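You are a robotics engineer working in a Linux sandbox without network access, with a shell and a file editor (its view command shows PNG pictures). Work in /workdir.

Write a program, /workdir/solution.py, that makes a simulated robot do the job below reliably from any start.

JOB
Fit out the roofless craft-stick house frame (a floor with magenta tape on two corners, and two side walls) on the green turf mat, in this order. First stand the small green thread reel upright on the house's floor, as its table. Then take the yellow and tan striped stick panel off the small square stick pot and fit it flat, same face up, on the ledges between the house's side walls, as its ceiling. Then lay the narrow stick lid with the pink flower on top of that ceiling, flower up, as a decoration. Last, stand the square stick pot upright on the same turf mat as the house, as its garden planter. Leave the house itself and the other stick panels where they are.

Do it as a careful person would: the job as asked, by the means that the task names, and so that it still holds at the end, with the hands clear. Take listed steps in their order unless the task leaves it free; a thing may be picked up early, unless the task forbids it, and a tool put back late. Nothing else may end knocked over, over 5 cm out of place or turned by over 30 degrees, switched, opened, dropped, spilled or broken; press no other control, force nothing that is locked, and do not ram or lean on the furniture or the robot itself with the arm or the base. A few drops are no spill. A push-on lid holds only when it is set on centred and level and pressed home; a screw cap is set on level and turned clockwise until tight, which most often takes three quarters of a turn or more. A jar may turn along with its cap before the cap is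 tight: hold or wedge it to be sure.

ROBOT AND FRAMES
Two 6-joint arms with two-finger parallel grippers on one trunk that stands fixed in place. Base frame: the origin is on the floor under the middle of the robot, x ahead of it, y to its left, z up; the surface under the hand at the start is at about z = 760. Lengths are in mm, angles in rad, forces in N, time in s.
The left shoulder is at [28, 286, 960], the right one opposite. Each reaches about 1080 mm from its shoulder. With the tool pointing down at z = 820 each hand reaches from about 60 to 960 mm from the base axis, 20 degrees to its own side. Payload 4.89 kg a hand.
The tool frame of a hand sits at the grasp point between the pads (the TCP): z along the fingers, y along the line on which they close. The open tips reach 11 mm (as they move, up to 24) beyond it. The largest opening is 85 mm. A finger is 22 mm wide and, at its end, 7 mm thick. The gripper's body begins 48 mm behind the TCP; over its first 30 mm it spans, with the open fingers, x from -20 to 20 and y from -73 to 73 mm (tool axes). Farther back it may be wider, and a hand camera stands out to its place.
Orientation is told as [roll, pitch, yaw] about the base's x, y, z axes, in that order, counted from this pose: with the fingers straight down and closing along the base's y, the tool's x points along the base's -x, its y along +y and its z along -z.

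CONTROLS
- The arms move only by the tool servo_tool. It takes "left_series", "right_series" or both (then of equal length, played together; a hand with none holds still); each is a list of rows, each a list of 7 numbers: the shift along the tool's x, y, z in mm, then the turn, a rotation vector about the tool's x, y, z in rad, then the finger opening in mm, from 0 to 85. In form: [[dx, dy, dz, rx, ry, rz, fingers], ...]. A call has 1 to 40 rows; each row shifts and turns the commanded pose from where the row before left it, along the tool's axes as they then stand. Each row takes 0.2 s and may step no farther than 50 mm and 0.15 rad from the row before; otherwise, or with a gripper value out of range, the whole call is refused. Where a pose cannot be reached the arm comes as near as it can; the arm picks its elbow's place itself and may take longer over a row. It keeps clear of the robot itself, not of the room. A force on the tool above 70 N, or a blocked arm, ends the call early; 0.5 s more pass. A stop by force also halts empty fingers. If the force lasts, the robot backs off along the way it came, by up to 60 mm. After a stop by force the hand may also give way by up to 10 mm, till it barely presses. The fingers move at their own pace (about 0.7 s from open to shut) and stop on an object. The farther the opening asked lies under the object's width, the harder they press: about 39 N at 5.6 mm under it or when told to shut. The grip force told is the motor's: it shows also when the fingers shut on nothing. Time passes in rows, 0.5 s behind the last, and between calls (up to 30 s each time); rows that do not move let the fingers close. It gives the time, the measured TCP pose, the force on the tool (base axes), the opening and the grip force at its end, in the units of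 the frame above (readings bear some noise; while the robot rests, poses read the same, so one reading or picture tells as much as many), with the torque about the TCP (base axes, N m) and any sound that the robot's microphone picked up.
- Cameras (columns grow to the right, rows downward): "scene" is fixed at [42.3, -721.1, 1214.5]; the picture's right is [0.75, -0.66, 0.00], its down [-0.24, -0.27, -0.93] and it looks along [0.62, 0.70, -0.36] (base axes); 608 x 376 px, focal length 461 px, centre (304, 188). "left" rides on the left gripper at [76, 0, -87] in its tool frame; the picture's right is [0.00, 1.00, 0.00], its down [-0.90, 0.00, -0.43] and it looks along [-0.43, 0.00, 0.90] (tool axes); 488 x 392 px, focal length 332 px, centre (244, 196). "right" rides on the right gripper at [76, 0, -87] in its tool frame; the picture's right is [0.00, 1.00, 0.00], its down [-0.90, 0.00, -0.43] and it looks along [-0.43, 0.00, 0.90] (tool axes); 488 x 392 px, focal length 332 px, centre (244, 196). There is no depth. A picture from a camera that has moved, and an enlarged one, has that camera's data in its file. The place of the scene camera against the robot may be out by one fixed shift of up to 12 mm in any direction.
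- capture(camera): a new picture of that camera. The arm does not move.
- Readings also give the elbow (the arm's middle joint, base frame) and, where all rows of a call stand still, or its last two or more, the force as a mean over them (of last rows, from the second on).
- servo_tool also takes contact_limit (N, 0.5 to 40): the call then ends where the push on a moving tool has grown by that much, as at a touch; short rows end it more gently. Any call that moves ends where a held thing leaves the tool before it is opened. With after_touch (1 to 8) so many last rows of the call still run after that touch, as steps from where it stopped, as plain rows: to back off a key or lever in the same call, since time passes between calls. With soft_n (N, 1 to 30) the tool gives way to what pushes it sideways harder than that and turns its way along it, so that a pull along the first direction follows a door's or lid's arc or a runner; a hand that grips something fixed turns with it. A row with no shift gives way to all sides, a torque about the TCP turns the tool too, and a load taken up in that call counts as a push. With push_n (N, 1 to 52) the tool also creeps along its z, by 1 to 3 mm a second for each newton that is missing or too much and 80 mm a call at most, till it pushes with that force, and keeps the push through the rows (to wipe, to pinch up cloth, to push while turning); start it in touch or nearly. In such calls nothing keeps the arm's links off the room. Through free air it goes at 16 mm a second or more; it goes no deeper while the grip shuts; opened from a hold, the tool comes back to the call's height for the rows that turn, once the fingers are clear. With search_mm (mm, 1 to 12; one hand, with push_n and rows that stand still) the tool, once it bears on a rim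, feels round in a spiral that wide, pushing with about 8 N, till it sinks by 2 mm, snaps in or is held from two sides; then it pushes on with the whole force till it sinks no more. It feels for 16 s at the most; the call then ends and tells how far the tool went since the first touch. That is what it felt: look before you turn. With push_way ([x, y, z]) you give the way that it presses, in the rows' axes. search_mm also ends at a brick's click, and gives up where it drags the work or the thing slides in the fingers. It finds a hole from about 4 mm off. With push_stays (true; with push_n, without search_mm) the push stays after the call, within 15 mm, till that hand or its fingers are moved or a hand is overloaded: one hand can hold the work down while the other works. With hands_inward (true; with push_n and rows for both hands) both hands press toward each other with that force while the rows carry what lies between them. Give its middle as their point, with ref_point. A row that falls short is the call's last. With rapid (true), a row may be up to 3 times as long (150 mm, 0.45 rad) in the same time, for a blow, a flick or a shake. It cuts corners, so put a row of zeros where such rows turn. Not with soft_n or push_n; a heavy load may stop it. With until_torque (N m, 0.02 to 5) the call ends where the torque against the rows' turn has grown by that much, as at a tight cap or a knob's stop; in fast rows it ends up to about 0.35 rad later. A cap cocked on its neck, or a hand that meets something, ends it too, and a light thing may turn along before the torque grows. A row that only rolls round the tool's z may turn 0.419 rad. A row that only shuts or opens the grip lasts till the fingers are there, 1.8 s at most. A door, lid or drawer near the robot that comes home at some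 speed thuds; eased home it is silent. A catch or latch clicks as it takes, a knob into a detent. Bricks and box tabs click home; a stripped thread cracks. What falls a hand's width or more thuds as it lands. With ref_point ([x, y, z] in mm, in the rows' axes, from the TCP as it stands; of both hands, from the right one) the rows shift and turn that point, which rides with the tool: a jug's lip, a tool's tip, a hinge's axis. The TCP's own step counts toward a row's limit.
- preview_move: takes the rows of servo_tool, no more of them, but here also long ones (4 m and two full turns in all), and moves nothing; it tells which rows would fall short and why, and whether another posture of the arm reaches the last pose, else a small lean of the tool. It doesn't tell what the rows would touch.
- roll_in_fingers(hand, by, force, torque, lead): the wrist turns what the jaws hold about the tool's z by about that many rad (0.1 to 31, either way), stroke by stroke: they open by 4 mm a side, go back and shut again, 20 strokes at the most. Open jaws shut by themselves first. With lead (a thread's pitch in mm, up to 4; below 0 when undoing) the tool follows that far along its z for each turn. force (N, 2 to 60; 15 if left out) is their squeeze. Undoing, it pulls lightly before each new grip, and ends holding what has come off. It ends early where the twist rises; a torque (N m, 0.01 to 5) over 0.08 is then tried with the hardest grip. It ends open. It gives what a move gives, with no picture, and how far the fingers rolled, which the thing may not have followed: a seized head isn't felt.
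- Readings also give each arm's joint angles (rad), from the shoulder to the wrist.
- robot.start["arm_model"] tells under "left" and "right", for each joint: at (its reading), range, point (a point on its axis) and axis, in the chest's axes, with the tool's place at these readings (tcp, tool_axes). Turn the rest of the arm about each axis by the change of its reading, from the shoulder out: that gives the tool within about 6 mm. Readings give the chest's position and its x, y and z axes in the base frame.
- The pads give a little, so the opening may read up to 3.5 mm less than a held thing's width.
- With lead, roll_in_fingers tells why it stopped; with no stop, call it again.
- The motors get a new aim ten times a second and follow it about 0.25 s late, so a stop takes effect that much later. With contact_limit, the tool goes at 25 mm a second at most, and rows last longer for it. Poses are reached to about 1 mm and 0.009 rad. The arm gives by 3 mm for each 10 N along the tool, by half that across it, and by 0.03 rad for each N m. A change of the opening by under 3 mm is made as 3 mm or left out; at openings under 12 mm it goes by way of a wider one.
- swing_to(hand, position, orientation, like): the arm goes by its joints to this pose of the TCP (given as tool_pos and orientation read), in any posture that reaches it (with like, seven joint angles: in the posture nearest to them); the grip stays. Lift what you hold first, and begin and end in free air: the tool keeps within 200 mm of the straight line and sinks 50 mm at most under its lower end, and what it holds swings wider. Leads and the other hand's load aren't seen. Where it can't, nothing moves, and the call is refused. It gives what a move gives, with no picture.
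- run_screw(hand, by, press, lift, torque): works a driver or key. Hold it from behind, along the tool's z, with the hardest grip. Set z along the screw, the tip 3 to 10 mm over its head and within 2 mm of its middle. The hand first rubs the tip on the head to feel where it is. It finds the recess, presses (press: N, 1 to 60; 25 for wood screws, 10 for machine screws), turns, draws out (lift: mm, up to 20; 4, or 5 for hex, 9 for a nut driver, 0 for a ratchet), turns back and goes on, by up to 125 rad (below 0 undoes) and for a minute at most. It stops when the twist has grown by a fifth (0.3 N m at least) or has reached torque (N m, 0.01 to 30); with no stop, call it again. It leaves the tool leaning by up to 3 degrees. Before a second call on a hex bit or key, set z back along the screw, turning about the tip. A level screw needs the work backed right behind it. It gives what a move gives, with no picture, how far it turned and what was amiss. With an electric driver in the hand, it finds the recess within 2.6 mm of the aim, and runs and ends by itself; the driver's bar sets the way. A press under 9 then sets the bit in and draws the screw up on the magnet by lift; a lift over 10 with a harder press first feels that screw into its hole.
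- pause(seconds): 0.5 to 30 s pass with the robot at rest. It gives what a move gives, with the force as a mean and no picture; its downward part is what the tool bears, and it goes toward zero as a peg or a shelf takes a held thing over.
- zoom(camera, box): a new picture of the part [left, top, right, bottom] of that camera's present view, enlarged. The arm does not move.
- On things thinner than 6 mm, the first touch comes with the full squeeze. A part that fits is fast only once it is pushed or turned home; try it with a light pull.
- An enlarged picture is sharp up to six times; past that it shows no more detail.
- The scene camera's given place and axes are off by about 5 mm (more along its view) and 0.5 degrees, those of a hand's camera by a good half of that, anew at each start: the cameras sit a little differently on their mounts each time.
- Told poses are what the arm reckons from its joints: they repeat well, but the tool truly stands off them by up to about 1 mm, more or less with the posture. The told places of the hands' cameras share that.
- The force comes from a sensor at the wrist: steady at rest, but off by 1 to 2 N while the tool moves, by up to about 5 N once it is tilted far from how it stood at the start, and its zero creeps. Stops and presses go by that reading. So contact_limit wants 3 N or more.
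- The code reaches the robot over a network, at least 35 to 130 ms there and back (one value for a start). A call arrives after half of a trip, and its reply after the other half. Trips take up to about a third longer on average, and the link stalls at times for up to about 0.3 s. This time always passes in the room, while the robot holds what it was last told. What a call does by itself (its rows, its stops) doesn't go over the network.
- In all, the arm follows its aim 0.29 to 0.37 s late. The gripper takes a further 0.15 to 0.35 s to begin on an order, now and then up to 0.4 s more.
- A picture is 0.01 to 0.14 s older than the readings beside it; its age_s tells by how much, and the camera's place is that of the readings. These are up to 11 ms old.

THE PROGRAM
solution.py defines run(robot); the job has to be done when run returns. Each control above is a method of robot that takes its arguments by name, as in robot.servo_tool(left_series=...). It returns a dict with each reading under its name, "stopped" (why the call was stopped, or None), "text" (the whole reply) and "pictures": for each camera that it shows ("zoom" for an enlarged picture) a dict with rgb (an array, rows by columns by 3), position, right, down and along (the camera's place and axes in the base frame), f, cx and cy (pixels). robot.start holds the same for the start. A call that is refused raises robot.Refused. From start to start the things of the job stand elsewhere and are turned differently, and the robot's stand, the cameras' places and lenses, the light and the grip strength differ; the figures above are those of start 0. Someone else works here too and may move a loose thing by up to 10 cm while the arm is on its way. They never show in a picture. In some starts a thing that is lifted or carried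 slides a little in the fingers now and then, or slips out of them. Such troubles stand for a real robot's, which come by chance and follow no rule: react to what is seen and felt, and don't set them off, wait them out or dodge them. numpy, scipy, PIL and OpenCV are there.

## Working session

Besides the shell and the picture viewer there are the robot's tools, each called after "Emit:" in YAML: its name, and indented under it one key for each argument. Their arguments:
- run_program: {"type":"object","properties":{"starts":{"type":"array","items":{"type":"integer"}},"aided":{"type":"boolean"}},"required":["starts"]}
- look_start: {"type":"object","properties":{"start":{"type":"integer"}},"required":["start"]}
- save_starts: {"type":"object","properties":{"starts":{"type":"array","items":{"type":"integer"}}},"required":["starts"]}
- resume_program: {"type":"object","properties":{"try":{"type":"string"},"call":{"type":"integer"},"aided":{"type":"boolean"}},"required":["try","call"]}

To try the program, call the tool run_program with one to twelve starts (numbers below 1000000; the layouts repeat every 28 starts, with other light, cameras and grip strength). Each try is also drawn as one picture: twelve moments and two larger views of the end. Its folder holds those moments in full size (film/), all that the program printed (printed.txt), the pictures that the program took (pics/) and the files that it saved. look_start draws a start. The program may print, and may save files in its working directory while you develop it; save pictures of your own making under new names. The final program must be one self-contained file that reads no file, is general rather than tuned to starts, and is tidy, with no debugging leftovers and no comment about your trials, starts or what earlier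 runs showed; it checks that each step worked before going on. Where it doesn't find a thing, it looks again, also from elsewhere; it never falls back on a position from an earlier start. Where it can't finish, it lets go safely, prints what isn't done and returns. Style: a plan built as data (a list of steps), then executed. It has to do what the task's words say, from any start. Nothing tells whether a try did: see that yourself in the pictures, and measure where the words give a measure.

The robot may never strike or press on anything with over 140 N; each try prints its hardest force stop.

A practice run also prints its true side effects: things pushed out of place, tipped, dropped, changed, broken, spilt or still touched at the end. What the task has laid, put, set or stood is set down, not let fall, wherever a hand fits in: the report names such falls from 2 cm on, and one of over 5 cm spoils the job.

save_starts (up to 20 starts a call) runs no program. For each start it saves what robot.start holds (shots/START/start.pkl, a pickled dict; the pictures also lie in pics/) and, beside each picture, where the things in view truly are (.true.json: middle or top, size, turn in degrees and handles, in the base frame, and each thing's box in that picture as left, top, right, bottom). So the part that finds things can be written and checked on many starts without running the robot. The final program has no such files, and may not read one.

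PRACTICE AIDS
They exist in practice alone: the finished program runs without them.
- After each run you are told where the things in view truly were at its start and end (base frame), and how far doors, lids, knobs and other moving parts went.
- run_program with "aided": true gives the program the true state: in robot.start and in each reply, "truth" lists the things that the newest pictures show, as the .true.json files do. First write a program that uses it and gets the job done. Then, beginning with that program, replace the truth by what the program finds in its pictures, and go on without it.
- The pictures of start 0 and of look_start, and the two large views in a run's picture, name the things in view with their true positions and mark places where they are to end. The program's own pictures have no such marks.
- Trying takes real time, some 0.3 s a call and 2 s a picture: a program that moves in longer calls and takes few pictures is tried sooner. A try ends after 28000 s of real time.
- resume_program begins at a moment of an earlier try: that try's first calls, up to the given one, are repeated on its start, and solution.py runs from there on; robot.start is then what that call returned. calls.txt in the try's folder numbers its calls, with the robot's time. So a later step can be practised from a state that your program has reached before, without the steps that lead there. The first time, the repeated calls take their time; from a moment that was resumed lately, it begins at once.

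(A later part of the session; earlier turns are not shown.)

Emit:
run_program:
  starts: [29,30,31,32,33,34,35,36,37,38,39,40]
  aided: true

```text
start 29: the program ran to its end; ended at 210 s after 109 calls; force stops 0; side effects: none; picture: runs/029_start29/film.png
truly, at the start (base frame, mm): green thread reel middle [594.0, 3.0, 770.0], turned -73.0 degrees; house frame floor top [895.0, 38.0, 857.0], turned -86.0 degrees; striped stick panel middle [602.0, 180.0, 807.0], turned -90.0 degrees; house frame ledges top [895.0, 38.0, 928.0], turned -86.0 degrees; flower lid middle [481.0, -343.0, 773.0], turned 27.0 degrees; top of the striped panel top [602.0, 180.0, 809.0], turned -90.0 degrees; square stick pot middle [601.0, 180.0, 783.0], turned -90.0 degrees; green turf mat middle [878.0, 13.0, 833.0], turned -90.0 degrees; roof panel middle [972.0, -191.0, 895.0], turned -109.0 degrees; maroon bottle cap middle [600.0, -80.0, 766.0], turned -90.0 degrees; braided stick pot middle [854.0, 393.0, 887.0], turned -90.0 degrees; pen stand with a star middle [759.0, 342.0, 802.0], turned -114.0 degrees; white tape liner middle [785.0, -293.0, 832.0], its own corners [[791.0, -269.0, 831.0], [749.0, -342.0, 829.0], [768.0, -327.0, 831.0], [827.0, -255.0, 837.0]], 100% lying open; skewer panel middle [897.0, 157.0, 840.0], turned -83.0 degrees; olive lattice basket middle [890.0, 345.0, 857.0], turned -122.0 degrees; white tape liner middle [821.0, -259.0, 834.0], its own corners [[791.0, -222.0, 834.0], [841.0, -301.0, 830.0], [851.0, -296.0, 833.0], [815.0, -234.0, 839.0]], 100% lying open
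truly, at the end (base frame, mm): green thread reel middle [873.0, 36.0, 867.0], turned -42.0 degrees; house frame floor top [895.0, 38.0, 857.0], turned -86.0 degrees; striped stick panel middle [896.0, 39.0, 930.0], turned -86.0 degrees; house frame ledges top [895.0, 38.0, 928.0], turned -86.0 degrees; flower lid middle [896.0, 35.0, 945.0], turned 10.0 degrees; top of the striped panel top [896.0, 39.0, 932.0], turned -86.0 degrees; square stick pot middle [791.0, 121.0, 860.0], turned -93.0 degrees; green turf mat middle [878.0, 13.0, 833.0], turned -90.0 degrees; roof panel middle [972.0, -191.0, 895.0], turned -109.0 degrees; purple tape piece middle [519.0, -651.0, 764.0], turned -95.0 degrees; purple tape piece middle [521.0, -677.0, 764.0], turned -86.0 degrees; tape board middle [550.0, -690.0, 761.0], turned -90.0 degrees; purple tape piece middle [518.0, -703.0, 764.0], turned -92.0 degrees; wood chip middle [660.0, -620.0, 761.0], turned -70.0 degrees; purple tape piece middle [520.0, -729.0, 764.0], turned -83.0 degrees; round jute trivet middle [762.0, -492.0, 763.0], turned -90.0 degrees
truly, parts that move: bead box lid turns from 0 (shut) to 150 (open) degrees: -0 at the start, -0 to -0 on the way, -0 at the end
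All four things are in their places.

start 30: the program ran to its end; ended at 212 s after 111 calls; force stops 0; side effects: none; picture: runs/029_start30/film.png
truly, at the start (base frame, mm): green thread reel middle [534.0, 214.0, 770.0], turned -7.0 degrees; house frame floor top [945.0, 38.0, 857.0], turned -86.0 degrees; striped stick panel middle [652.0, 180.0, 807.0], turned -90.0 degrees; house frame ledges top [945.0, 38.0, 928.0], turned -86.0 degrees; flower lid middle [629.0, -315.0, 773.0], turned -160.0 degrees; top of the striped panel top [652.0, 180.0, 809.0], turned -90.0 degrees; square stick pot middle [651.0, 180.0, 783.0], turned -90.0 degrees; green turf mat middle [928.0, 13.0, 833.0], turned -90.0 degrees; roof panel middle [1022.0, -191.0, 895.0], turned -109.0 degrees; pen stand with a star middle [809.0, 342.0, 802.0], turned -114.0 degrees; braided stick pot middle [904.0, 393.0, 887.0], turned -90.0 degrees; maroon bottle cap middle [650.0, -80.0, 766.0], turned -90.0 degrees
truly, at the end (base frame, mm): green thread reel middle [924.0, 37.0, 867.0], turned 18.0 degrees; house frame floor top [945.0, 38.0, 857.0], turned -86.0 degrees; striped stick panel middle [945.0, 38.0, 930.0], turned -85.0 degrees; square stick pot middle [842.0, 126.0, 860.0], turned -92.0 degrees; green turf mat middle [928.0, 13.0, 833.0], turned -90.0 degrees; roof panel middle [1022.0, -191.0, 895.0], turned -109.0 degrees; purple tape piece middle [569.0, -651.0, 764.0], turned -95.0 degrees; purple tape piece middle [571.0, -677.0, 764.0], turned -86.0 degrees; purple tape piece middle [568.0, -703.0, 764.0], turned -92.0 degrees; tape board middle [600.0, -690.0, 761.0], turned -90.0 degrees; purple tape piece middle [570.0, -729.0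, 764.0], turned -83.0 degrees; wood chip middle [710.0, -620.0, 761.0], turned -70.0 degrees; wood chip middle [465.0, -775.0, 761.0], turned -30.0 degrees; craft stick middle [545.0, -815.0, 761.0], turned -52.0 degrees; round jute trivet middle [812.0, -492.0, 763.0], turned -90.0 degrees
truly, parts that move: bead box lid turns from 0 (shut) to 150 (open) degrees: -0 at the start, -0 to -0 on the way, -0 at the end
All four things are in their places.

start 31: the program ran to its end; ended at 193 s after 108 calls; force stops 0; side effects: none; picture: runs/029_start31/film.png
truly, at the start (base frame, mm): green thread reel middle [630.0, -132.0, 770.0], turned 153.0 degrees; house frame floor top [895.0, 38.0, 857.0], turned -86.0 degrees; striped stick panel middle [602.0, 180.0, 807.0], turned -90.0 degrees; house frame ledges top [895.0, 38.0, 928.0], turned -86.0 degrees; flower lid middle [446.0, -347.0, 773.0], turned -130.0 degrees; top of the striped panel top [602.0, 180.0, 809.0], turned -90.0 degrees; square stick pot middle [601.0, 180.0, 783.0], turned -90.0 degrees; green turf mat middle [878.0, 13.0, 833.0], turned -90.0 degrees; roof panel middle [972.0, -191.0, 895.0], turned -109.0 degrees; maroon bottle cap middle [600.0, -80.0, 766.0], turned -90.0 degrees; white tape liner middle [785.0, -293.0, 832.0], its own corners [[791.0, -269.0, 831.0], [749.0, -342.0, 829.0], [768.0, -327.0, 831.0], [827.0, -255.0, 837.0]], 100% lying open; braided stick pot middle [854.0, 393.0, 887.0], turned -90.0 degrees; pen stand with a star middle [759.0, 342.0, 802.0], turned -114.0 degrees; white tape liner middle [821.0, -259.0, 834.0], its own corners [[791.0, -222.0, 834.0], [841.0, -301.0, 830.0], [851.0, -296.0, 833.0], [815.0, -234.0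, 839.0]], 100% lying open; white tape liner middle [837.0, -218.0, 838.0], its own corners [[837.0, -184.0, 837.0], [820.0, -246.0, 836.0], [842.0, -229.0, 838.0], [843.0, -182.0, 838.0]], 100% lying open; craft stick middle [852.0, -191.0, 838.0], turned -81.0 degrees
truly, at the end (base frame, mm): green thread reel middle [874.0, 34.0, 867.0], turned 147.0 degrees; house frame floor top [895.0, 38.0, 857.0], turned -86.0 degrees; striped stick panel middle [894.0, 38.0, 930.0], turned -85.0 degrees; house frame ledges top [895.0, 38.0, 928.0], turned -86.0 degrees; flower lid middle [895.0, 37.0, 945.0], turned 11.0 degrees; top of the striped panel top [894.0, 38.0, 932.0], turned -85.0 degrees; square stick pot middle [793.0, 127.0, 860.0], turned -93.0 degrees; green turf mat middle [878.0, 13.0, 833.0], turned -90.0 degrees; roof panel middle [972.0, -191.0, 895.0], turned -109.0 degrees; purple tape piece middle [519.0, -651.0, 764.0], turned -95.0 degrees; purple tape piece middle [521.0, -677.0, 764.0], turned -86.0 degrees; tape board middle [550.0, -690.0, 761.0], turned -90.0 degrees; purple tape piece middle [518.0, -703.0, 764.0], turned -92.0 degrees; wood chip middle [625.0, -655.0, 761.0], turned -140.0 degrees; wood chip middle [660.0, -620.0, 761.0], turned -70.0 degrees; purple tape piece middle [520.0, -729.0, 764.0], turned -83.0 degrees
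truly, parts that move: bead box lid turns from 0 (shut) to 150 (open) degrees: -0 at the start, -0 to -0 on the way, -0 at the end
All four things are in their places.

start 32: the program ran to its end; ended at 155 s after 76 calls; force stops 0; side effects: none; picture: runs/029_start32/film.png
truly, at the start (base frame, mm): green thread reel middle [446.0, 259.0, 770.0], turned 94.0 degrees; house frame floor top [845.0, 88.0, 857.0], turned -86.0 degrees; striped stick panel middle [552.0, 230.0, 807.0], turned -90.0 degrees; house frame ledges top [845.0, 88.0, 928.0], turned -86.0 degrees; flower lid middle [427.0, -227.0, 773.0], turned 162.0 degrees; top of the striped panel top [552.0, 230.0, 809.0], turned -90.0 degrees; square stick pot middle [551.0, 230.0, 783.0], turned -90.0 degrees; green turf mat middle [828.0, 63.0, 833.0], turned -90.0 degrees; roof panel middle [922.0, -141.0, 895.0], turned -109.0 degrees; white tape liner middle [735.0, -243.0, 832.0], its own corners [[741.0, -219.0, 831.0], [699.0, -292.0, 829.0], [718.0, -277.0, 831.0], [777.0, -205.0, 837.0]], 100% lying open; white tape liner middle [787.0, -168.0, 838.0], its own corners [[787.0, -134.0, 837.0], [770.0, -196.0, 836.0], [792.0, -179.0, 838.0], [793.0, -132.0, 838.0]], 100% lying open; white tape liner middle [771.0, -209.0, 834.0], its own corners [[741.0, -172.0, 834.0], [791.0, -251.0, 830.0], [801.0, -246.0, 833.0], [765.0, -184.0, 839.0]], 100% lying open; craft stick middle [802.0, -141.0, 838.0], turned -81.0 degrees; craft stick middle [805.0, -152.0, 840.0], turned -168.0 degrees; wood chip middle [710.0, 30.0, 838.0], turned -115.0 degrees; craft stick middle [795.0, -191.0, 831.0], turned -40.0 degrees
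truly, at the end (base frame, mm): green thread reel middle [446.0, 259.0, 770.0], turned 94.0 degrees; house frame floor top [845.0, 88.0, 857.0], turned -86.0 degrees; striped stick panel middle [552.0, 230.0, 807.0], turned -90.0 degrees; house frame ledges top [845.0, 88.0, 928.0], turned -86.0 degrees; flower lid middle [427.0, -227.0, 773.0], turned 162.0 degrees; top of the striped panel top [552.0, 230.0, 809.0], turned -90.0 degrees; square stick pot middle [551.0, 230.0, 783.0], turned -90.0 degrees; green turf mat middle [828.0, 63.0, 833.0], turned -90.0 degrees; roof panel middle [922.0, -141.0, 895.0], turned -109.0 degrees; purple tape piece middle [469.0, -601.0, 764.0], turned -95.0 degrees; purple tape piece middle [471.0, -627.0, 764.0], turned -86.0 degrees; tape board middle [500.0, -640.0, 761.0], turned -90.0 degrees; wood chip middle [575.0, -605.0, 761.0], turned -140.0 degrees; purple tape piece middle [468.0, -653.0, 764.0], turned -92.0 degrees; wood chip middle [610.0, -570.0, 761.0], turned -70.0 degrees; purple tape piece middle [470.0, -679.0, 764.0], turned -83.0 degrees
truly, parts that move: bead box lid turns from 0 (shut) to 150 (open) degrees: -0 at the start, -0 to -0 on the way, -0 at the end
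Could not stand the reel on the house's floor: the left hand did not get where it was sent (it fell short)
Could not stand the reel on the house's floor: the left hand did not get where it was sent (it fell short)
Could not stand the reel on the house's floor: the left hand did not get where it was sent (it fell short)
Could not stand the reel on the house's floor: the left hand did not get where it was sent (it fell short)
Could not stand the reel on the house's floor: the left hand did not get where it was sent (it fell short)
Could not stand the reel on the house's floor: the left hand did not get where it was sent (it fell short)
Not done: stand the reel on the house's floor; fit the panel on the ledges; lay the lid on the ceiling; stand the pot on the turf mat

start 33: the program ran to its end; ended at 382 s after 198 calls; force stops 0; side effects: box lid was dropped, not set down; flower lid was let fall 10 cm into its place; picture: runs/029_start33/film.png
truly, at the start (base frame, mm): green thread reel middle [570.0, -88.0, 770.0], turned 56.0 degrees; house frame floor top [945.0, 38.0, 857.0], turned -86.0 degrees; striped stick panel middle [652.0, 180.0, 807.0], turned -90.0 degrees; house frame ledges top [945.0, 38.0, 928.0], turned -86.0 degrees; flower lid middle [552.0, -316.0, 773.0], turned 92.0 degrees; top of the striped panel top [652.0, 180.0, 809.0], turned -90.0 degrees; square stick pot middle [651.0, 180.0, 783.0], turned -90.0 degrees; green turf mat middle [928.0, 13.0, 833.0], turned -90.0 degrees; roof panel middle [1022.0, -191.0, 895.0], turned -109.0 degrees; pen stand with a star middle [809.0, 342.0, 802.0], turned -114.0 degrees; braided stick pot middle [904.0, 393.0, 887.0], turned -90.0 degrees; olive lattice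 basket middle [940.0, 345.0, 857.0], turned -122.0 degrees; pink-lined stick pot middle [965.0, 373.0, 883.0], turned -90.0 degrees; small brown stand middle [944.0, 337.0, 797.0], turned -122.0 degrees; stick stand with bows middle [985.0, 312.0, 896.0], turned -90.0 degrees; skewer panel middle [947.0, 157.0, 840.0], turned -83.0 degrees
truly, at the end (base frame, mm): green thread reel middle [923.0, 36.0, 867.0], turned 101.0 degrees; striped stick panel middle [946.0, 38.0, 930.0], turned -85.0 degrees; house frame ledges top [945.0, 38.0, 928.0], turned -86.0 degrees; flower lid middle [861.0, 93.0, 861.0], turned 91.0 degrees; top of the striped panel top [946.0, 38.0, 932.0], turned -85.0 degrees; square stick pot middle [651.0, 180.0, 783.0], turned -90.0 degrees; green turf mat middle [928.0, 13.0, 833.0], turned -90.0 degrees; roof panel middle [1022.0, -191.0, 895.0], turned -109.0 degrees; purple tape piece middle [569.0, -651.0, 764.0], turned -95.0 degrees; purple tape piece middle [571.0, -677.0, 764.0], turned -86.0 degrees; purple tape piece middle [568.0, -703.0, 764.0], turned -92.0 degrees; tape board middle [600.0, -690.0, 761.0], turned -90.0 degrees; purple tape piece middle [570.0, -729.0, 764.0], turned -83.0 degrees; wood chip middle [710.0, -620.0, 761.0], turned -70.0 degrees; wood chip middle [465.0, -775.0, 761.0], turned -30.0 degrees; craft stick middle [545.0, -815.0, 761.0], turned -52.0 degrees
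truly, parts that move: bead box lid turns from 0 (shut) to 150 (open) degrees: -0 at the start, -0 to -0 on the way, -0 at the end
Could not lay the lid on the ceiling: the right hand did not get where it was sent (stopped in row 6 (right hand): the held thing left the tool; the c
Could not lay the lid on the ceiling: the lid is not to be seen the right way up
Could not lay the lid on the ceiling: the lid is not to be seen the right way up
Could not lay the lid on the ceiling: the lid is not to be seen the right way up
Could not lay the lid on the ceiling: the lid is not to be seen the right way up
Could not lay the lid on the ceiling: the lid is not to be seen the right way up
Not done: lay the lid on the ceiling; stand the pot on the turf mat

start 34: the program ran to its end; ended at 202 s after 109 calls; force stops 0; side effects: none; picture: runs/029_start34/film.png
truly, at the start (base frame, mm): green thread reel middle [345.0, 65.0, 770.0], turned -166.0 degrees; house frame floor top [845.0, 38.0, 857.0], turned -86.0 degrees; striped stick panel middle [552.0, 180.0, 807.0], turned -90.0 degrees; house frame ledges top [845.0, 38.0, 928.0], turned -86.0 degrees; flower lid middle [463.0, -10.0, 773.0], turned -44.0 degrees; top of the striped panel top [552.0, 180.0, 809.0], turned -90.0 degrees; square stick pot middle [551.0, 180.0, 783.0], turned -90.0 degrees; green turf mat middle [828.0, 13.0, 833.0], turned -90.0 degrees; roof panel middle [922.0, -191.0, 895.0], turned -109.0 degrees; braided stick pot middle [804.0, 393.0, 887.0], turned -90.0 degrees; pen stand with a star middle [709.0, 342.0, 802.0], turned -114.0 degrees; pink-lined stick pot middle [865.0, 373.0, 883.0], turned -90.0 degrees; pink tin middle [792.0, 540.0, 830.0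], turned -90.0 degrees; maroon bottle cap middle [550.0, -80.0, 766.0], turned -90.0 degrees; olive lattice basket middle [840.0, 345.0, 857.0], turned -122.0 degrees; white tape liner middle [787.0, -218.0, 838.0], its own corners [[787.0, -184.0, 837.0], [770.0, -246.0, 836.0], [792.0, -229.0, 838.0], [793.0, -182.0, 838.0]], 100% lying open
truly, at the end (base frame, mm): green thread reel middle [823.0, 36.0, 867.0], turned -71.0 degrees; house frame floor top [845.0, 38.0, 857.0], turned -86.0 degrees; striped stick panel middle [845.0, 38.0, 930.0], turned -86.0 degrees; house frame ledges top [845.0, 38.0, 928.0], turned -86.0 degrees; flower lid middle [845.0, 33.0, 945.0], turned 10.0 degrees; top of the striped panel top [845.0, 38.0, 932.0], turned -86.0 degrees; square stick pot middle [740.0, 127.0, 860.0], turned -92.0 degrees; green turf mat middle [828.0, 13.0, 833.0], turned -90.0 degrees; roof panel middle [922.0, -191.0, 895.0], turned -109.0 degrees; purple tape piece middle [469.0, -651.0, 764.0], turned -95.0 degrees; purple tape piece middle [471.0, -677.0, 764.0], turned -86.0 degrees; wood chip middle [610.0, -620.0, 761.0], turned -70.0 degrees; wood chip middle [575.0, -655.0, 761.0], turned -140.0 degrees; tape board middle [500.0, -690.0, 761.0], turned -90.0 degrees; purple tape piece middle [468.0, -703.0, 764.0], turned -92.0 degrees; purple tape piece middle [470.0, -729.0, 764.0], turned -83.0 degrees
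truly, parts that move: bead box lid turns from 0 (shut) to 150 (open) degrees: -0 at the start, -0 to -0 on the way, -0 at the end
All four things are in their places.

start 35: the program ran to its end; ended at 315 s after 169 calls; force stops 0; side effects: square pot tipped; picture: runs/029_start35/film.png
truly, at the start (base frame, mm): green thread reel middle [412.0, -101.0, 770.0], turned -96.0 degrees; house frame floor top [895.0, 38.0, 857.0], turned -86.0 degrees; striped stick panel middle [602.0, 180.0, 807.0], turned -90.0 degrees; house frame ledges top [895.0, 38.0, 928.0], turned -86.0 degrees; flower lid middle [615.0, -239.0, 773.0], turned 28.0 degrees; top of the striped panel top [602.0, 180.0, 809.0], turned -90.0 degrees; square stick pot middle [601.0, 180.0, 783.0], turned -90.0 degrees; green turf mat middle [878.0, 13.0, 833.0], turned -90.0 degrees; roof panel middle [972.0, -191.0, 895.0], turned -109.0 degrees; maroon bottle cap middle [600.0, -80.0, 766.0], turned -90.0 degrees; braided stick pot middle [854.0, 393.0, 887.0], turned -90.0 degrees; pen stand with a star middle [759.0, 342.0, 802.0], turned -114.0 degrees; white tape liner middle [785.0, -293.0, 832.0], its own corners [[791.0, -269.0, 831.0], [749.0, -342.0, 829.0], [768.0, -327.0, 831.0], [827.0, -255.0, 837.0]], 100% lying open; white tape liner middle [821.0, -259.0, 834.0], its own corners [[791.0, -222.0, 834.0], [841.0, -301.0, 830.0], [851.0, -296.0, 833.0], [815.0, -234.0, 839.0]], 100% lying open; white tape liner middle [837.0, -218.0, 838.0], its own corners [[837.0, -184.0, 837.0], [820.0, -246.0, 836.0], [842.0, -229.0, 838.0], [843.0, -182.0, 838.0]], 100% lying open; olive lattice basket middle [890.0, 345.0, 857.0], turned -122.0 degrees
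truly, at the end (base frame, mm): green thread reel middle [873.0, 37.0, 867.0], turned -21.0 degrees; house frame floor top [895.0, 38.0, 857.0], turned -86.0 degrees; striped stick panel middle [896.0, 38.0, 930.0], turned -86.0 degrees; house frame ledges top [895.0, 38.0, 928.0], turned -86.0 degrees; flower lid middle [896.0, 37.0, 945.0], turned 11.0 degrees; top of the striped panel top [896.0, 38.0, 932.0], turned -86.0 degrees; square stick pot middle [715.0, 142.0, 787.0], turned 161.0 degrees; green turf mat middle [878.0, 13.0, 833.0], turned -90.0 degrees; roof panel middle [972.0, -191.0, 895.0], turned -109.0 degrees; purple tape piece middle [519.0, -651.0, 764.0], turned -95.0 degrees; purple tape piece middle [521.0, -677.0, 764.0], turned -86.0 degrees; tape board middle [550.0, -690.0, 761.0], turned -90.0 degrees; purple tape piece middle [518.0, -703.0, 764.0], turned -92.0 degrees; wood chip middle [625.0, -655.0, 761.0], turned -140.0 degrees; wood chip middle [660.0, -620.0, 761.0], turned -70.0 degrees; purple tape piece middle [520.0, -729.0, 764.0], turned -83.0 degrees
truly, parts that move: bead box lid turns from 0 (shut) to 150 (open) degrees: -0 at the start, -0 to -0 on the way, -0 at the end
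Could not stand the pot on the turf mat: the left hand did not get where it was sent (stopped in row 6 (left hand): the held thing left the tool; the 
Could not stand the pot on the turf mat: the pot is not to be seen the right way up
Could not stand the pot on the turf mat: the pot is not to be seen the right way up
Could not stand the pot on the turf mat: the pot is not to be seen the right way up
Could not stand the pot on the turf mat: the pot is not to be seen the right way up
Could not stand the pot on the turf mat: the pot is not to be seen the right way up
Not done: stand the pot on the turf mat

start 36: the program ran to its end; ended at 241 s after 138 calls; force stops 0; side effects: none; picture: runs/029_start36/film.png
truly, at the start (base frame, mm): green thread reel middle [453.0, 46.0, 770.0], turned -178.0 degrees; house frame floor top [845.0, 38.0, 857.0], turned -86.0 degrees; striped stick panel middle [552.0, 180.0, 807.0], turned -90.0 degrees; house frame ledges top [845.0, 38.0, 928.0], turned -86.0 degrees; flower lid middle [535.0, -340.0, 773.0], turned 37.0 degrees; top of the striped panel top [552.0, 180.0, 809.0], turned -90.0 degrees; square stick pot middle [551.0, 180.0, 783.0], turned -90.0 degrees; green turf mat middle [828.0, 13.0, 833.0], turned -90.0 degrees; roof panel middle [922.0, -191.0, 895.0], turned -109.0 degrees; maroon bottle cap middle [550.0, -80.0, 766.0], turned -90.0 degrees; white tape liner middle [735.0, -293.0, 832.0], its own corners [[741.0, -269.0, 831.0], [699.0, -342.0, 829.0], [718.0, -327.0, 831.0], [777.0, -255.0, 837.0]], 100% lying open; white tape liner middle [771.0, -259.0, 834.0], its own corners [[741.0, -222.0, 834.0], [791.0, -301.0, 830.0], [801.0, -296.0, 833.0], [765.0, -234.0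, 839.0]], 100% lying open; white tape liner middle [787.0, -218.0, 838.0], its own corners [[787.0, -184.0, 837.0], [770.0, -246.0, 836.0], [792.0, -229.0, 838.0], [793.0, -182.0, 838.0]], 100% lying open; craft stick middle [802.0, -191.0, 838.0], turned -81.0 degrees; craft stick middle [805.0, -202.0, 840.0], turned -168.0 degrees; craft stick middle [795.0, -241.0, 831.0], turned -40.0 degrees
truly, at the end (base frame, mm): green thread reel middle [823.0, 37.0, 867.0], turned -152.0 degrees; house frame floor top [845.0, 38.0, 857.0], turned -86.0 degrees; striped stick panel middle [844.0, 37.0, 930.0], turned -86.0 degrees; house frame ledges top [845.0, 38.0, 928.0], turned -86.0 degrees; flower lid middle [842.0, 36.0, 945.0], turned 12.0 degrees; top of the striped panel top [844.0, 37.0, 932.0], turned -86.0 degrees; square stick pot middle [736.0, 126.0, 860.0], turned -94.0 degrees; green turf mat middle [828.0, 13.0, 833.0], turned -90.0 degrees; roof panel middle [922.0, -191.0, 895.0], turned -109.0 degrees; purple tape piece middle [469.0, -651.0, 764.0], turned -95.0 degrees; purple tape piece middle [471.0, -677.0, 764.0], turned -86.0 degrees; wood chip middle [610.0, -620.0, 761.0], turned -70.0 degrees; wood chip middle [575.0, -655.0, 761.0], turned -140.0 degrees; tape board middle [500.0, -690.0, 761.0], turned -90.0 degrees; purple tape piece middle [468.0, -703.0, 764.0], turned -92.0 degrees; purple tape piece middle [470.0, -729.0, 764.0], turned -83.0 degrees
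truly, parts that move: bead box lid turns from 0 (shut) to 150 (open) degrees: -0 at the start, -0 to -0 on the way, -0 at the end
Could not stand the reel on the house's floor: the left hand did not get where it was sent (stopped in row 1 (left hand): the held thing left the tool
All four things are in their places.

start 37: the program ran to its end; ended at 206 s after 108 calls; force stops 0; side effects: none; picture: runs/029_start37/film.png
truly, at the start (base frame, mm): green thread reel middle [405.0, -43.0, 770.0], turned -43.0 degrees; house frame floor top [895.0, 38.0, 857.0], turned -86.0 degrees; striped stick panel middle [602.0, 180.0, 807.0], turned -90.0 degrees; house frame ledges top [895.0, 38.0, 928.0], turned -86.0 degrees; flower lid middle [568.0, -273.0, 773.0], turned 143.0 degrees; top of the striped panel top [602.0, 180.0, 809.0], turned -90.0 degrees; square stick pot middle [601.0, 180.0, 783.0], turned -90.0 degrees; green turf mat middle [878.0, 13.0, 833.0], turned -90.0 degrees; roof panel middle [972.0, -191.0, 895.0], turned -109.0 degrees; pen stand with a star middle [759.0, 342.0, 802.0], turned -114.0 degrees; braided stick pot middle [854.0, 393.0, 887.0], turned -90.0 degrees; white tape liner middle [785.0, -293.0, 832.0], its own corners [[791.0, -269.0, 831.0], [749.0, -342.0, 829.0], [768.0, -327.0, 831.0], [827.0, -255.0, 837.0]], 100% lying open; white tape liner middle [821.0, -259.0, 834.0], its own corners [[791.0, -222.0, 834.0], [841.0, -301.0, 830.0], [851.0, -296.0, 833.0], [815.0, -234.0, 839.0]], 100% lying open; white tape liner middle [837.0, -218.0, 838.0], its own corners [[837.0, -184.0, 837.0], [820.0, -246.0, 836.0], [842.0, -229.0, 838.0], [843.0, -182.0, 838.0]], 100% lying open; olive lattice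 basket middle [890.0, 345.0, 857.0], turned -122.0 degrees; maroon bottle cap middle [600.0, -80.0, 766.0], turned -90.0 degrees
truly, at the end (base frame, mm): green thread reel middle [873.0, 37.0, 867.0], turned 61.0 degrees; house frame floor top [895.0, 38.0, 857.0], turned -86.0 degrees; striped stick panel middle [896.0, 38.0, 930.0], turned -86.0 degrees; house frame ledges top [895.0, 38.0, 928.0], turned -86.0 degrees; flower lid middle [897.0, 36.0, 945.0], turned 11.0 degrees; top of the striped panel top [896.0, 38.0, 932.0], turned -86.0 degrees; square stick pot middle [792.0, 125.0, 860.0], turned -92.0 degrees; green turf mat middle [878.0, 13.0, 833.0], turned -90.0 degrees; roof panel middle [972.0, -191.0, 895.0], turned -109.0 degrees; purple tape piece middle [519.0, -651.0, 764.0], turned -95.0 degrees; purple tape piece middle [521.0, -677.0, 764.0], turned -86.0 degrees; tape board middle [550.0, -690.0, 761.0], turned -90.0 degrees; purple tape piece middle [518.0, -703.0, 764.0], turned -92.0 degrees; wood chip middle [660.0, -620.0, 761.0], turned -70.0 degrees; purple tape piece middle [520.0, -729.0, 764.0], turned -83.0 degrees; round jute trivet middle [762.0, -492.0, 763.0], turned -90.0 degrees
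truly, parts that move: bead box lid turns from 0 (shut) to 150 (open) degrees: -0 at the start, -0 to -0 on the way, -0 at the end
All four things are in their places.

start 38: the program ran to its end; ended at 284 s after 146 calls; force stops 0; side effects: box lid was dropped, not set down; flower lid was let fall 7 cm into its place; picture: runs/029_start38/film.png
truly, at the start (base frame, mm): green thread reel middle [477.0, -83.0, 770.0], turned 178.0 degrees; house frame floor top [945.0, 38.0, 857.0], turned -86.0 degrees; striped stick panel middle [652.0, 180.0, 807.0], turned -90.0 degrees; house frame ledges top [945.0, 38.0, 928.0], turned -86.0 degrees; flower lid middle [563.0, -141.0, 773.0], turned -113.0 degrees; top of the striped panel top [652.0, 180.0, 809.0], turned -90.0 degrees; square stick pot middle [651.0, 180.0, 783.0], turned -90.0 degrees; green turf mat middle [928.0, 13.0, 833.0], turned -90.0 degrees; roof panel middle [1022.0, -191.0, 895.0], turned -109.0 degrees; braided stick pot middle [904.0, 393.0, 887.0], turned -90.0 degrees; pen stand with a star middle [809.0, 342.0, 802.0], turned -114.0 degrees; pink-lined stick pot middle [965.0, 373.0, 883.0], turned -90.0 degrees; olive lattice basket middle [940.0, 345.0, 857.0], turned -122.0 degrees; pink tin middle [892.0, 540.0, 830.0], turned -90.0 degrees; small brown stand middle [944.0, 337.0, 797.0], turned -122.0 degrees; stick stand with bows middle [985.0, 312.0, 896.0], turned -90.0 degrees
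truly, at the end (base frame, mm): green thread reel middle [922.0, 36.0, 867.0], turned -160.0 degrees; house frame floor top [945.0, 38.0, 857.0], turned -86.0 degrees; striped stick panel middle [944.0, 38.0, 930.0], turned -85.0 degrees; house frame ledges top [945.0, 38.0, 928.0], turned -86.0 degrees; flower lid middle [671.0, -67.0, 761.0], turned -41.0 degrees; top of the striped panel top [944.0, 38.0, 932.0], turned -85.0 degrees; square stick pot middle [651.0, 180.0, 783.0], turned -90.0 degrees; green turf mat middle [928.0, 13.0, 833.0], turned -90.0 degrees; roof panel middle [1022.0, -191.0, 895.0], turned -109.0 degrees; purple tape piece middle [569.0, -651.0, 764.0], turned -95.0 degrees; purple tape piece middle [571.0, -677.0, 764.0], turned -86.0 degrees; purple tape piece middle [568.0, -703.0, 764.0], turned -92.0 degrees; tape board middle [600.0, -690.0, 761.0], turned -90.0 degrees; purple tape piece middle [570.0, -729.0, 764.0], turned -83.0 degrees; wood chip middle [710.0, -620.0, 761.0], turned -70.0 degrees; wood chip middle [465.0, -775.0, 761.0], turned -30.0 degrees
truly, parts that move: bead box lid turns from 0 (shut) to 150 (open) degrees: -0 at the start, -0 to -0 on the way, -0 at the end
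Could not lay the lid on the ceiling: the right hand did not get where it was sent (stopped in row 15 (right hand): the held thing left the tool; the 
Could not lay the lid on the ceiling: the lid is not to be seen the right way up
Could not lay the lid on the ceiling: the lid is not to be seen the right way up
Could not lay the lid on the ceiling: the lid is not to be seen the right way up
Could not lay the lid on the ceiling: the lid is not to be seen the right way up
Could not lay the lid on the ceiling: the lid is not to be seen the right way up
Not done: lay the lid on the ceiling; stand the pot on the turf mat

start 39: the program ran to its end; ended at 243 s after 131 calls; force stops 0; side effects: none; picture: runs/029_start39/film.png
truly, at the start (base frame, mm): green thread reel middle [491.0, -88.0, 770.0], turned 145.0 degrees; house frame floor top [945.0, 38.0, 857.0], turned -86.0 degrees; striped stick panel middle [652.0, 180.0, 807.0], turned -90.0 degrees; house frame ledges top [945.0, 38.0, 928.0], turned -86.0 degrees; flower lid middle [672.0, -294.0, 773.0], turned 171.0 degrees; top of the striped panel top [652.0, 180.0, 809.0], turned -90.0 degrees; square stick pot middle [651.0, 180.0, 783.0], turned -90.0 degrees; green turf mat middle [928.0, 13.0, 833.0], turned -90.0 degrees; roof panel middle [1022.0, -191.0, 895.0], turned -109.0 degrees; maroon bottle cap middle [650.0, -80.0, 766.0], turned -90.0 degrees; white tape liner middle [835.0, -293.0, 832.0], its own corners [[841.0, -269.0, 831.0], [799.0, -342.0, 829.0], [818.0, -327.0, 831.0], [877.0, -255.0, 837.0]], 100% lying open; white tape liner middle [871.0, -259.0, 834.0], its own corners [[841.0, -222.0, 834.0], [891.0, -301.0, 830.0], [901.0, -296.0, 833.0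], [865.0, -234.0, 839.0]], 100% lying open; white tape liner middle [887.0, -218.0, 838.0], its own corners [[887.0, -184.0, 837.0], [870.0, -246.0, 836.0], [892.0, -229.0, 838.0], [893.0, -182.0, 838.0]], 100% lying open
truly, at the end (base frame, mm): green thread reel middle [925.0, 36.0, 867.0], turned -125.0 degrees; house frame floor top [945.0, 38.0, 857.0], turned -86.0 degrees; striped stick panel middle [944.0, 37.0, 930.0], turned -86.0 degrees; house frame ledges top [945.0, 38.0, 928.0], turned -86.0 degrees; flower lid middle [945.0, 35.0, 945.0], turned 11.0 degrees; top of the striped panel top [944.0, 37.0, 932.0], turned -86.0 degrees; square stick pot middle [841.0, 127.0, 860.0], turned -93.0 degrees; green turf mat middle [928.0, 13.0, 833.0], turned -90.0 degrees; roof panel middle [1022.0, -191.0, 895.0], turned -109.0 degrees; purple tape piece middle [569.0, -651.0, 764.0], turned -95.0 degrees; purple tape piece middle [571.0, -677.0, 764.0], turned -86.0 degrees; purple tape piece middle [568.0, -703.0, 764.0], turned -92.0 degrees; tape board middle [600.0, -690.0, 761.0], turned -90.0 degrees; purple tape piece middle [570.0, -729.0, 764.0], turned -83.0 degrees; wood chip middle [710.0, -620.0, 761.0], turned -70.0 degrees; wood chip middle [465.0, -775.0, 761.0], turned -30.0 degrees
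truly, parts that move: bead box lid turns from 0 (shut) to 150 (open) degrees: -0 at the start, -0 to -0 on the way, -0 at the end
Could not stand the reel on the house's floor: the reel is no longer where it was seen
All four things are in their places.

start 40: the program ran to its end; ended at 223 s after 122 calls; force stops 0; side effects: none; picture: runs/029_start40/film.png
truly, at the start (base frame, mm): green thread reel middle [662.0, -185.0, 770.0], turned -58.0 degrees; house frame floor top [945.0, -12.0, 857.0], turned -86.0 degrees; striped stick panel middle [652.0, 130.0, 807.0], turned -90.0 degrees; house frame ledges top [945.0, -12.0, 928.0], turned -86.0 degrees; flower lid middle [582.0, -328.0, 773.0], turned 48.0 degrees; top of the striped panel top [652.0, 130.0, 809.0], turned -90.0 degrees; square stick pot middle [651.0, 130.0, 783.0], turned -90.0 degrees; green turf mat middle [928.0, -37.0, 833.0], turned -90.0 degrees; roof panel middle [1022.0, -241.0, 895.0], turned -109.0 degrees; white tape liner middle [835.0, -343.0, 832.0], its own corners [[841.0, -319.0, 831.0], [799.0, -392.0, 829.0], [818.0, -377.0, 831.0], [877.0, -305.0, 837.0]], 100% lying open; maroon bottle cap middle [650.0, -130.0, 766.0], turned -90.0 degrees; white tape liner middle [871.0, -309.0, 834.0], its own corners [[841.0, -272.0, 834.0], [891.0, -351.0, 830.0], [901.0, -346.0, 833.0], [864.0, -284.0, 839.0]], 100% lying open; white tape liner middle [887.0, -268.0, 838.0], its own corners [[887.0, -234.0, 837.0], [870.0, -296.0, 836.0], [892.0, -279.0, 838.0], [893.0, -232.0, 838.0]], 100% lying open; white tape liner middle [888.0, -344.0, 831.0], its own corners [[884.0, -336.0, 831.0], [866.0, -362.0, 831.0], [915.0, -342.0, 832.0], [916.0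, -332.0, 830.0]], 100% lying open; bead box lid middle [906.0, -381.0, 857.0], turned to -0.0 degrees (shut 0.0, open 150.0); craft stick middle [895.0, -291.0, 831.0], turned -40.0 degrees
truly, at the end (base frame, mm): green thread reel middle [923.0, -13.0, 867.0], turned -84.0 degrees; house frame floor top [945.0, -12.0, 857.0], turned -86.0 degrees; striped stick panel middle [945.0, -13.0, 930.0], turned -85.0 degrees; house frame ledges top [945.0, -12.0, 928.0], turned -86.0 degrees; flower lid middle [947.0, -16.0, 945.0], turned 11.0 degrees; top of the striped panel top [945.0, -13.0, 932.0], turned -85.0 degrees; square stick pot middle [844.0, 80.0, 860.0], turned 5.0 degrees; green turf mat middle [928.0, -37.0, 833.0], turned -90.0 degrees; roof panel middle [1022.0, -241.0, 895.0], turned -109.0 degrees; purple tape piece middle [569.0, -701.0, 764.0], turned -95.0 degrees; purple tape piece middle [571.0, -727.0, 764.0], turned -86.0 degrees; purple tape piece middle [568.0, -753.0, 764.0], turned -92.0 degrees; tape board middle [600.0, -740.0, 761.0], turned -90.0 degrees; purple tape piece middle [570.0, -779.0, 764.0], turned -83.0 degrees; wood chip middle [710.0, -670.0, 761.0], turned -70.0 degrees; round jute trivet middle [812.0, -542.0, 763.0], turned -90.0 degrees
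truly, parts that move: bead box lid turns from 0 (shut) to 150 (open) degrees: -0 at the start, -0 to -0 on the way, -0 at the end
All four things are in their places.
```

```bash
cd /workdir && cat src/10_base.py src/20_vision.py
```

```text
"""Fit out the craft-stick house: reel on its floor, panel on its ledges, lid on the panel, pot on the mat."""
import itertools
import math
from collections import namedtuple
from contextlib import suppress

import cv2
import numpy as np
from scipy import ndimage, optimize
from scipy.spatial.transform import Rotation

rad = math.radians
UP = np.array([0.0, 0.0, 1.0])
TOOL_DOWN = np.diag([-1.0, 1.0, -1.0])


class Trouble(Exception):
    """A step did not go as it should; the message says how."""


# ---------------------------------------------------------------- geometry

def turn(vector):
    return Rotation.from_rotvec(vector).as_matrix()


def turn_vector(matrix):
    return Rotation.from_matrix(matrix).as_rotvec()


def yawed(angle):
    return turn([0.0, 0.0, angle])


def wrap(angle, period=2 * math.pi):
    return (angle + period / 2) % period - period / 2


def squared_up(matrix):
    u, _, v = np.linalg.svd(matrix)
    return u @ v


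class Pose:
    """A rigid frame: origin p and axes R. Called on points, it maps them into its parent frame."""

    def __init__(self, p=(0, 0, 0), R=np.eye(3)):
        self.p, self.R = np.array(p, float), np.array(R, float)

    def __call__(self, points):
        return np.asarray(points, float) @ self.R.T + self.p

    def __matmul__(self, other):
        return Pose(self(other.p), self.R @ other.R)

    def __add__(self, shift):
        return Pose(self.p + shift, self.R)

    def inverse(self):
        return Pose(-self.R.T @ self.p, self.R.T)

    def moved(self, x=0.0, y=0.0, z=0.0):
        """This frame shifted along its own axes."""
        return Pose(self([x, y, z]), self.R)

    @property
    def yaw(self):
        return math.atan2(self.R[1, 0], self.R[0, 0])

    @property
    def tilt(self):
        return math.acos(np.clip(self.R[2, 2], -1, 1))

    def level(self):
        return Pose(self.p, yawed(self.yaw))


def pointing(heading, dip, roll=math.pi):
    """Tool axes with the fingers toward `heading`, `dip` under the horizon; roll pi puts the camera on top."""
    return yawed(heading) @ turn([0.0, dip - math.pi / 2, 0.0]) @ TOOL_DOWN @ yawed(roll)


def tip_reach(opening):
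    """How far the finger tips stand beyond the TCP; they swing on 57.5 mm links."""
    return math.sqrt(57.5 ** 2 - (opening / 2 - 5.7) ** 2) - 33.0


# ---------------------------------------------------------------- pictures

LIGHT, WOOD, PALE, GREEN, PINK, MAGENTA, TURF, PAPER = range(8)


def ramp(value, low, high):
    return np.clip((value - low) / (high - low), 0, 1)


class View:
    """A picture with its camera's pose, split into maps that tell how much each pixel has of a colour."""

    def __init__(self, picture, camera, white, hiding=()):
        self.camera, self.f = camera, picture["f"]
        self.centre = np.array([picture["cx"], picture["cy"]]) - 0.5
        smooth = cv2.GaussianBlur(picture["rgb"].astype(np.float32), (0, 0), 0.7) / white
        light = smooth.mean(axis=2)
        r, g, b = smooth.transpose(2, 0, 1) / (3 * light + 0.1)
        self.maps = np.array([
            ramp(light, 0.1, 1.0),
            ramp(r - b, 0.05, 0.14) * ramp(r - g, -0.05, -0.01) * ramp(g - b, 0.02, 0.06),
            ramp(b / (g + 1e-3), 0.42, 0.7),
            ramp(g - r, 0.04, 0.2) * ramp(b - r, -0.05, 0.0),
            ramp(r + b - 2 * g, 0.04, 0.18),
            ramp(r + b - 2 * g, -0.03, 0.6),
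            ramp(g - r, -0.01, 0.03) * ramp(light, 0.65, 0.5) * ramp(g - b, 0.0, 0.03),
            ramp(np.maximum(abs(r - g), abs(b - g)), 0.09, 0.05) * ramp(light, 0.2, 0.3),
        ], np.float32)
        hidden = np.zeros(light.shape, np.uint8)
        for solid in hiding:
            cv2.fillConvexPoly(hidden, cv2.convexHull(self.project(solid).round().astype(np.int32)), 1)
        self.maps[:, hidden > 0] = np.nan

    def project(self, points):
        local = self.camera.inverse()(points)
        return self.centre + self.f * local[..., :2] / np.maximum(local[..., 2:], 1.0)

    def on_level(self, pixels, z):
        """Where the rays through these pixels meet the height z."""
        flat = (np.asarray(pixels, float) - self.centre) / self.f
        rays = np.concatenate([flat, np.ones_like(flat[..., :1])], axis=-1) @ self.camera.R.T
        return self.camera.p + rays * (z - self.camera.p[2]) / np.minimum(rays[..., 2:], -1e-3)

    def pixel_size(self, point):
        return self.camera.inverse()(point)[2] / self.f

    def sample(self, colour, pixels):
        """How much of `colour` these pixels have; NaN where they are out of sight."""
        u, v = np.moveaxis(pixels, -1, 0)
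        return ndimage.map_coordinates(self.maps, [np.broadcast_to(colour, u.shape), v, u], order=1, cval=np.nan)

    def patches(self, colour, threshold=0.5):
        """The centre and radius, in pixels, of the largest circle in each patch of this colour."""
        mask = cv2.morphologyEx((self.maps[colour] > threshold).astype(np.uint8), cv2.MORPH_CLOSE, np.ones((3, 3)))
        labels, count = ndimage.label(ndimage.binary_fill_holes(mask))
        depth = cv2.distanceTransform(np.pad(labels > 0, 1).astype(np.uint8), cv2.DIST_L2, 5)[1:-1, 1:-1]
        peaks = ndimage.maximum_position(depth, labels, range(1, count + 1)) if count else []
        return [(np.array(peak[::-1], float), depth[peak]) for peak in peaks]


class Edges:
    """Points on a thing's edges, each with the colour that ends there and the directions outward and along."""

    def __init__(self, rows):
        self.rows = np.array(rows, float)
        self.colour = self.rows[:, 0]
        self.points, self.outward, self.along = self.rows[:, 1:4], self.rows[:, 4:7], self.rows[:, 7:]

    def __add__(self, other):
        return Edges(np.r_[self.rows, other.rows])

    def seen(self, view, pose):
        """The points' pixels, and for each the step in pixels that leads 1 mm out across the edge."""
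        pixels = view.project(pose(self.points))
        normal = (view.project(pose(self.points + self.along)) - pixels)[:, ::-1] * [1, -1]
        side = np.sign((normal * (view.project(pose(self.points + self.outward)) - pixels)).sum(axis=1))
        return pixels, normal * (side / (np.linalg.norm(normal, axis=1) * view.pixel_size(pose.p) + 1e-9))[:, None]


def joined(parts):
    return sum(parts[1:], parts[0])


def edge(colour, start, end, outward, spacing=4.0):
    start, span = np.array(start, float), np.subtract(end, start)
    length = np.linalg.norm(span)
    count = max(1, round(length / spacing))
    return Edges([[colour, *(start + span * (k + 0.5) / count), *outward, *(span / length)] for k in range(count)])


def rim(colour, corners, z, spacing=4.0):
    """Level edges from corner to corner, with the colour on their left."""
    sides = []
    for (x0, y0), (x1, y1) in zip(corners, corners[1:]):
        outward = np.array([y1 - y0, x0 - x1, 0]) / math.hypot(x1 - x0, y1 - y0)
        sides.append(edge(colour, (x0, y0, z), (x1, y1, z), outward, spacing))
    return joined(sides)


def circle(x, y, radius, count=24, start=0.0, span=2 * math.pi):
    return [(x + radius * math.cos(a), y + radius * math.sin(a)) for a in start + np.linspace(0, span, count + 1)]


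def block(xs, ys, zs):
    return np.array([(x, y, z) for x in xs for y in ys for z in zs], float)


def agreement(view, edges, pose, gap=2.0, shifts=np.zeros(3)):
    """From 0 to 1, how well the picture shows these edges at `pose`, for each of the `shifts`."""
    pixels, step = view.project(pose(edges.points) + shifts[..., None, :]), gap * edges.seen(view, pose)[1]
    fall = view.sample(edges.colour, pixels - step) - view.sample(edges.colour, pixels + step)
    return np.nansum(fall, axis=-1) / np.maximum(np.isfinite(fall).sum(axis=-1), 0.6 * len(edges.rows))


def refine(view, edges, pose, free=(0, 1, 5), reaches=(4, 3, 2, 2)):
    """Move `pose` till its edges lie on the picture's. `free` picks from its shifts (0-2) and turns (3-5)."""
    def nudged(values):
        change = np.zeros(6)
        change[list(free)] = values
        return pose @ Pose(change[:3], turn(change[3:] / 50))

    for reach in reaches:
        pixels, step = edges.seen(view, pose)
        offsets = np.linspace(-reach, reach, 21)
        fall = np.maximum(-np.diff(view.sample(edges.colour, pixels + offsets[:, None, None] * step), axis=0), 0)
        fall = np.where(np.isfinite(fall).all(axis=0), fall, 0)
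        found = (offsets[1:] - reach / 20) @ fall ** 3 / ((fall ** 3).sum(axis=0) + 1e-12)
        weight = np.minimum(fall.sum(axis=0) / 0.5, 1)

        def misfit(values):
            moved = ((view.project(nudged(values)(edges.points)) - pixels) * step).sum(axis=1)
            return np.r_[weight * (moved * view.pixel_size(pose.p) ** 2 - found), 0.05 * values]

        pose = nudged(optimize.least_squares(misfit, np.zeros(len(free)), loss="cauchy", f_scale=reach / 4).x)
    return pose


def grid(*axes):
    return np.stack(np.meshgrid(*axes, indexing="ij"), axis=-1).reshape(-1, len(axes))


def finger_edges(opening):
    """The outline of the dark finger pads against something lighter, in the tool's frame."""
    tip, parts = tip_reach(opening), []
    for side in (-1, 1):
        y = side * opening / 2
        parts += [edge(LIGHT, (-6, y, tip), (6, y, tip), (0, 0, -1), 1.5),
                  edge(LIGHT, (-11, y, tip - 7), (-11, y, tip - 25), (1, 0, 0), 2),
                  edge(LIGHT, (9.8, y + side, tip - 1.2), (9.8, y + 5 * side, tip - 1.2), (-1, 0, -1), 0.7)]
    return joined(parts)


def finger_solids(opening):
    """What the gripper hides from its own camera, in the tool's frame."""
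    half, tip = opening / 2, tip_reach(opening)
    for side in (-1, 1):
        yield block((-12, 12), (side * (half - 1), side * (half + 9)), (tip + 1, tip - 38))
        yield np.r_[block((-14, 14), (side * half, side * (half + 14)), (tip - 14,)),
                    block((-14, 14), (side * half, side * (half + 28)), (tip - 40,)),
                    block((-20, 20), (side * half, side * 75), (-60,))]


def mount_from_fingers(view, opening):
    """How clearly the fingers show in a view given in the tool's frame, and where the camera then really sits."""
    edges, steps = finger_edges(opening), np.arange(-9, 9.1, 1.0)
    shifts = grid(steps, steps, 1.5 * steps[::2]) @ view.camera.R.T
    tool = Pose(shifts[agreement(view, edges, Pose(), 1.5, shifts).argmax()])
    tool = refine(view, edges, tool, (0, 1, 2, 5), (2, 1.5, 1.5, 1.5))
    return agreement(view, edges, tool), tool.inverse() @ view.camera
```

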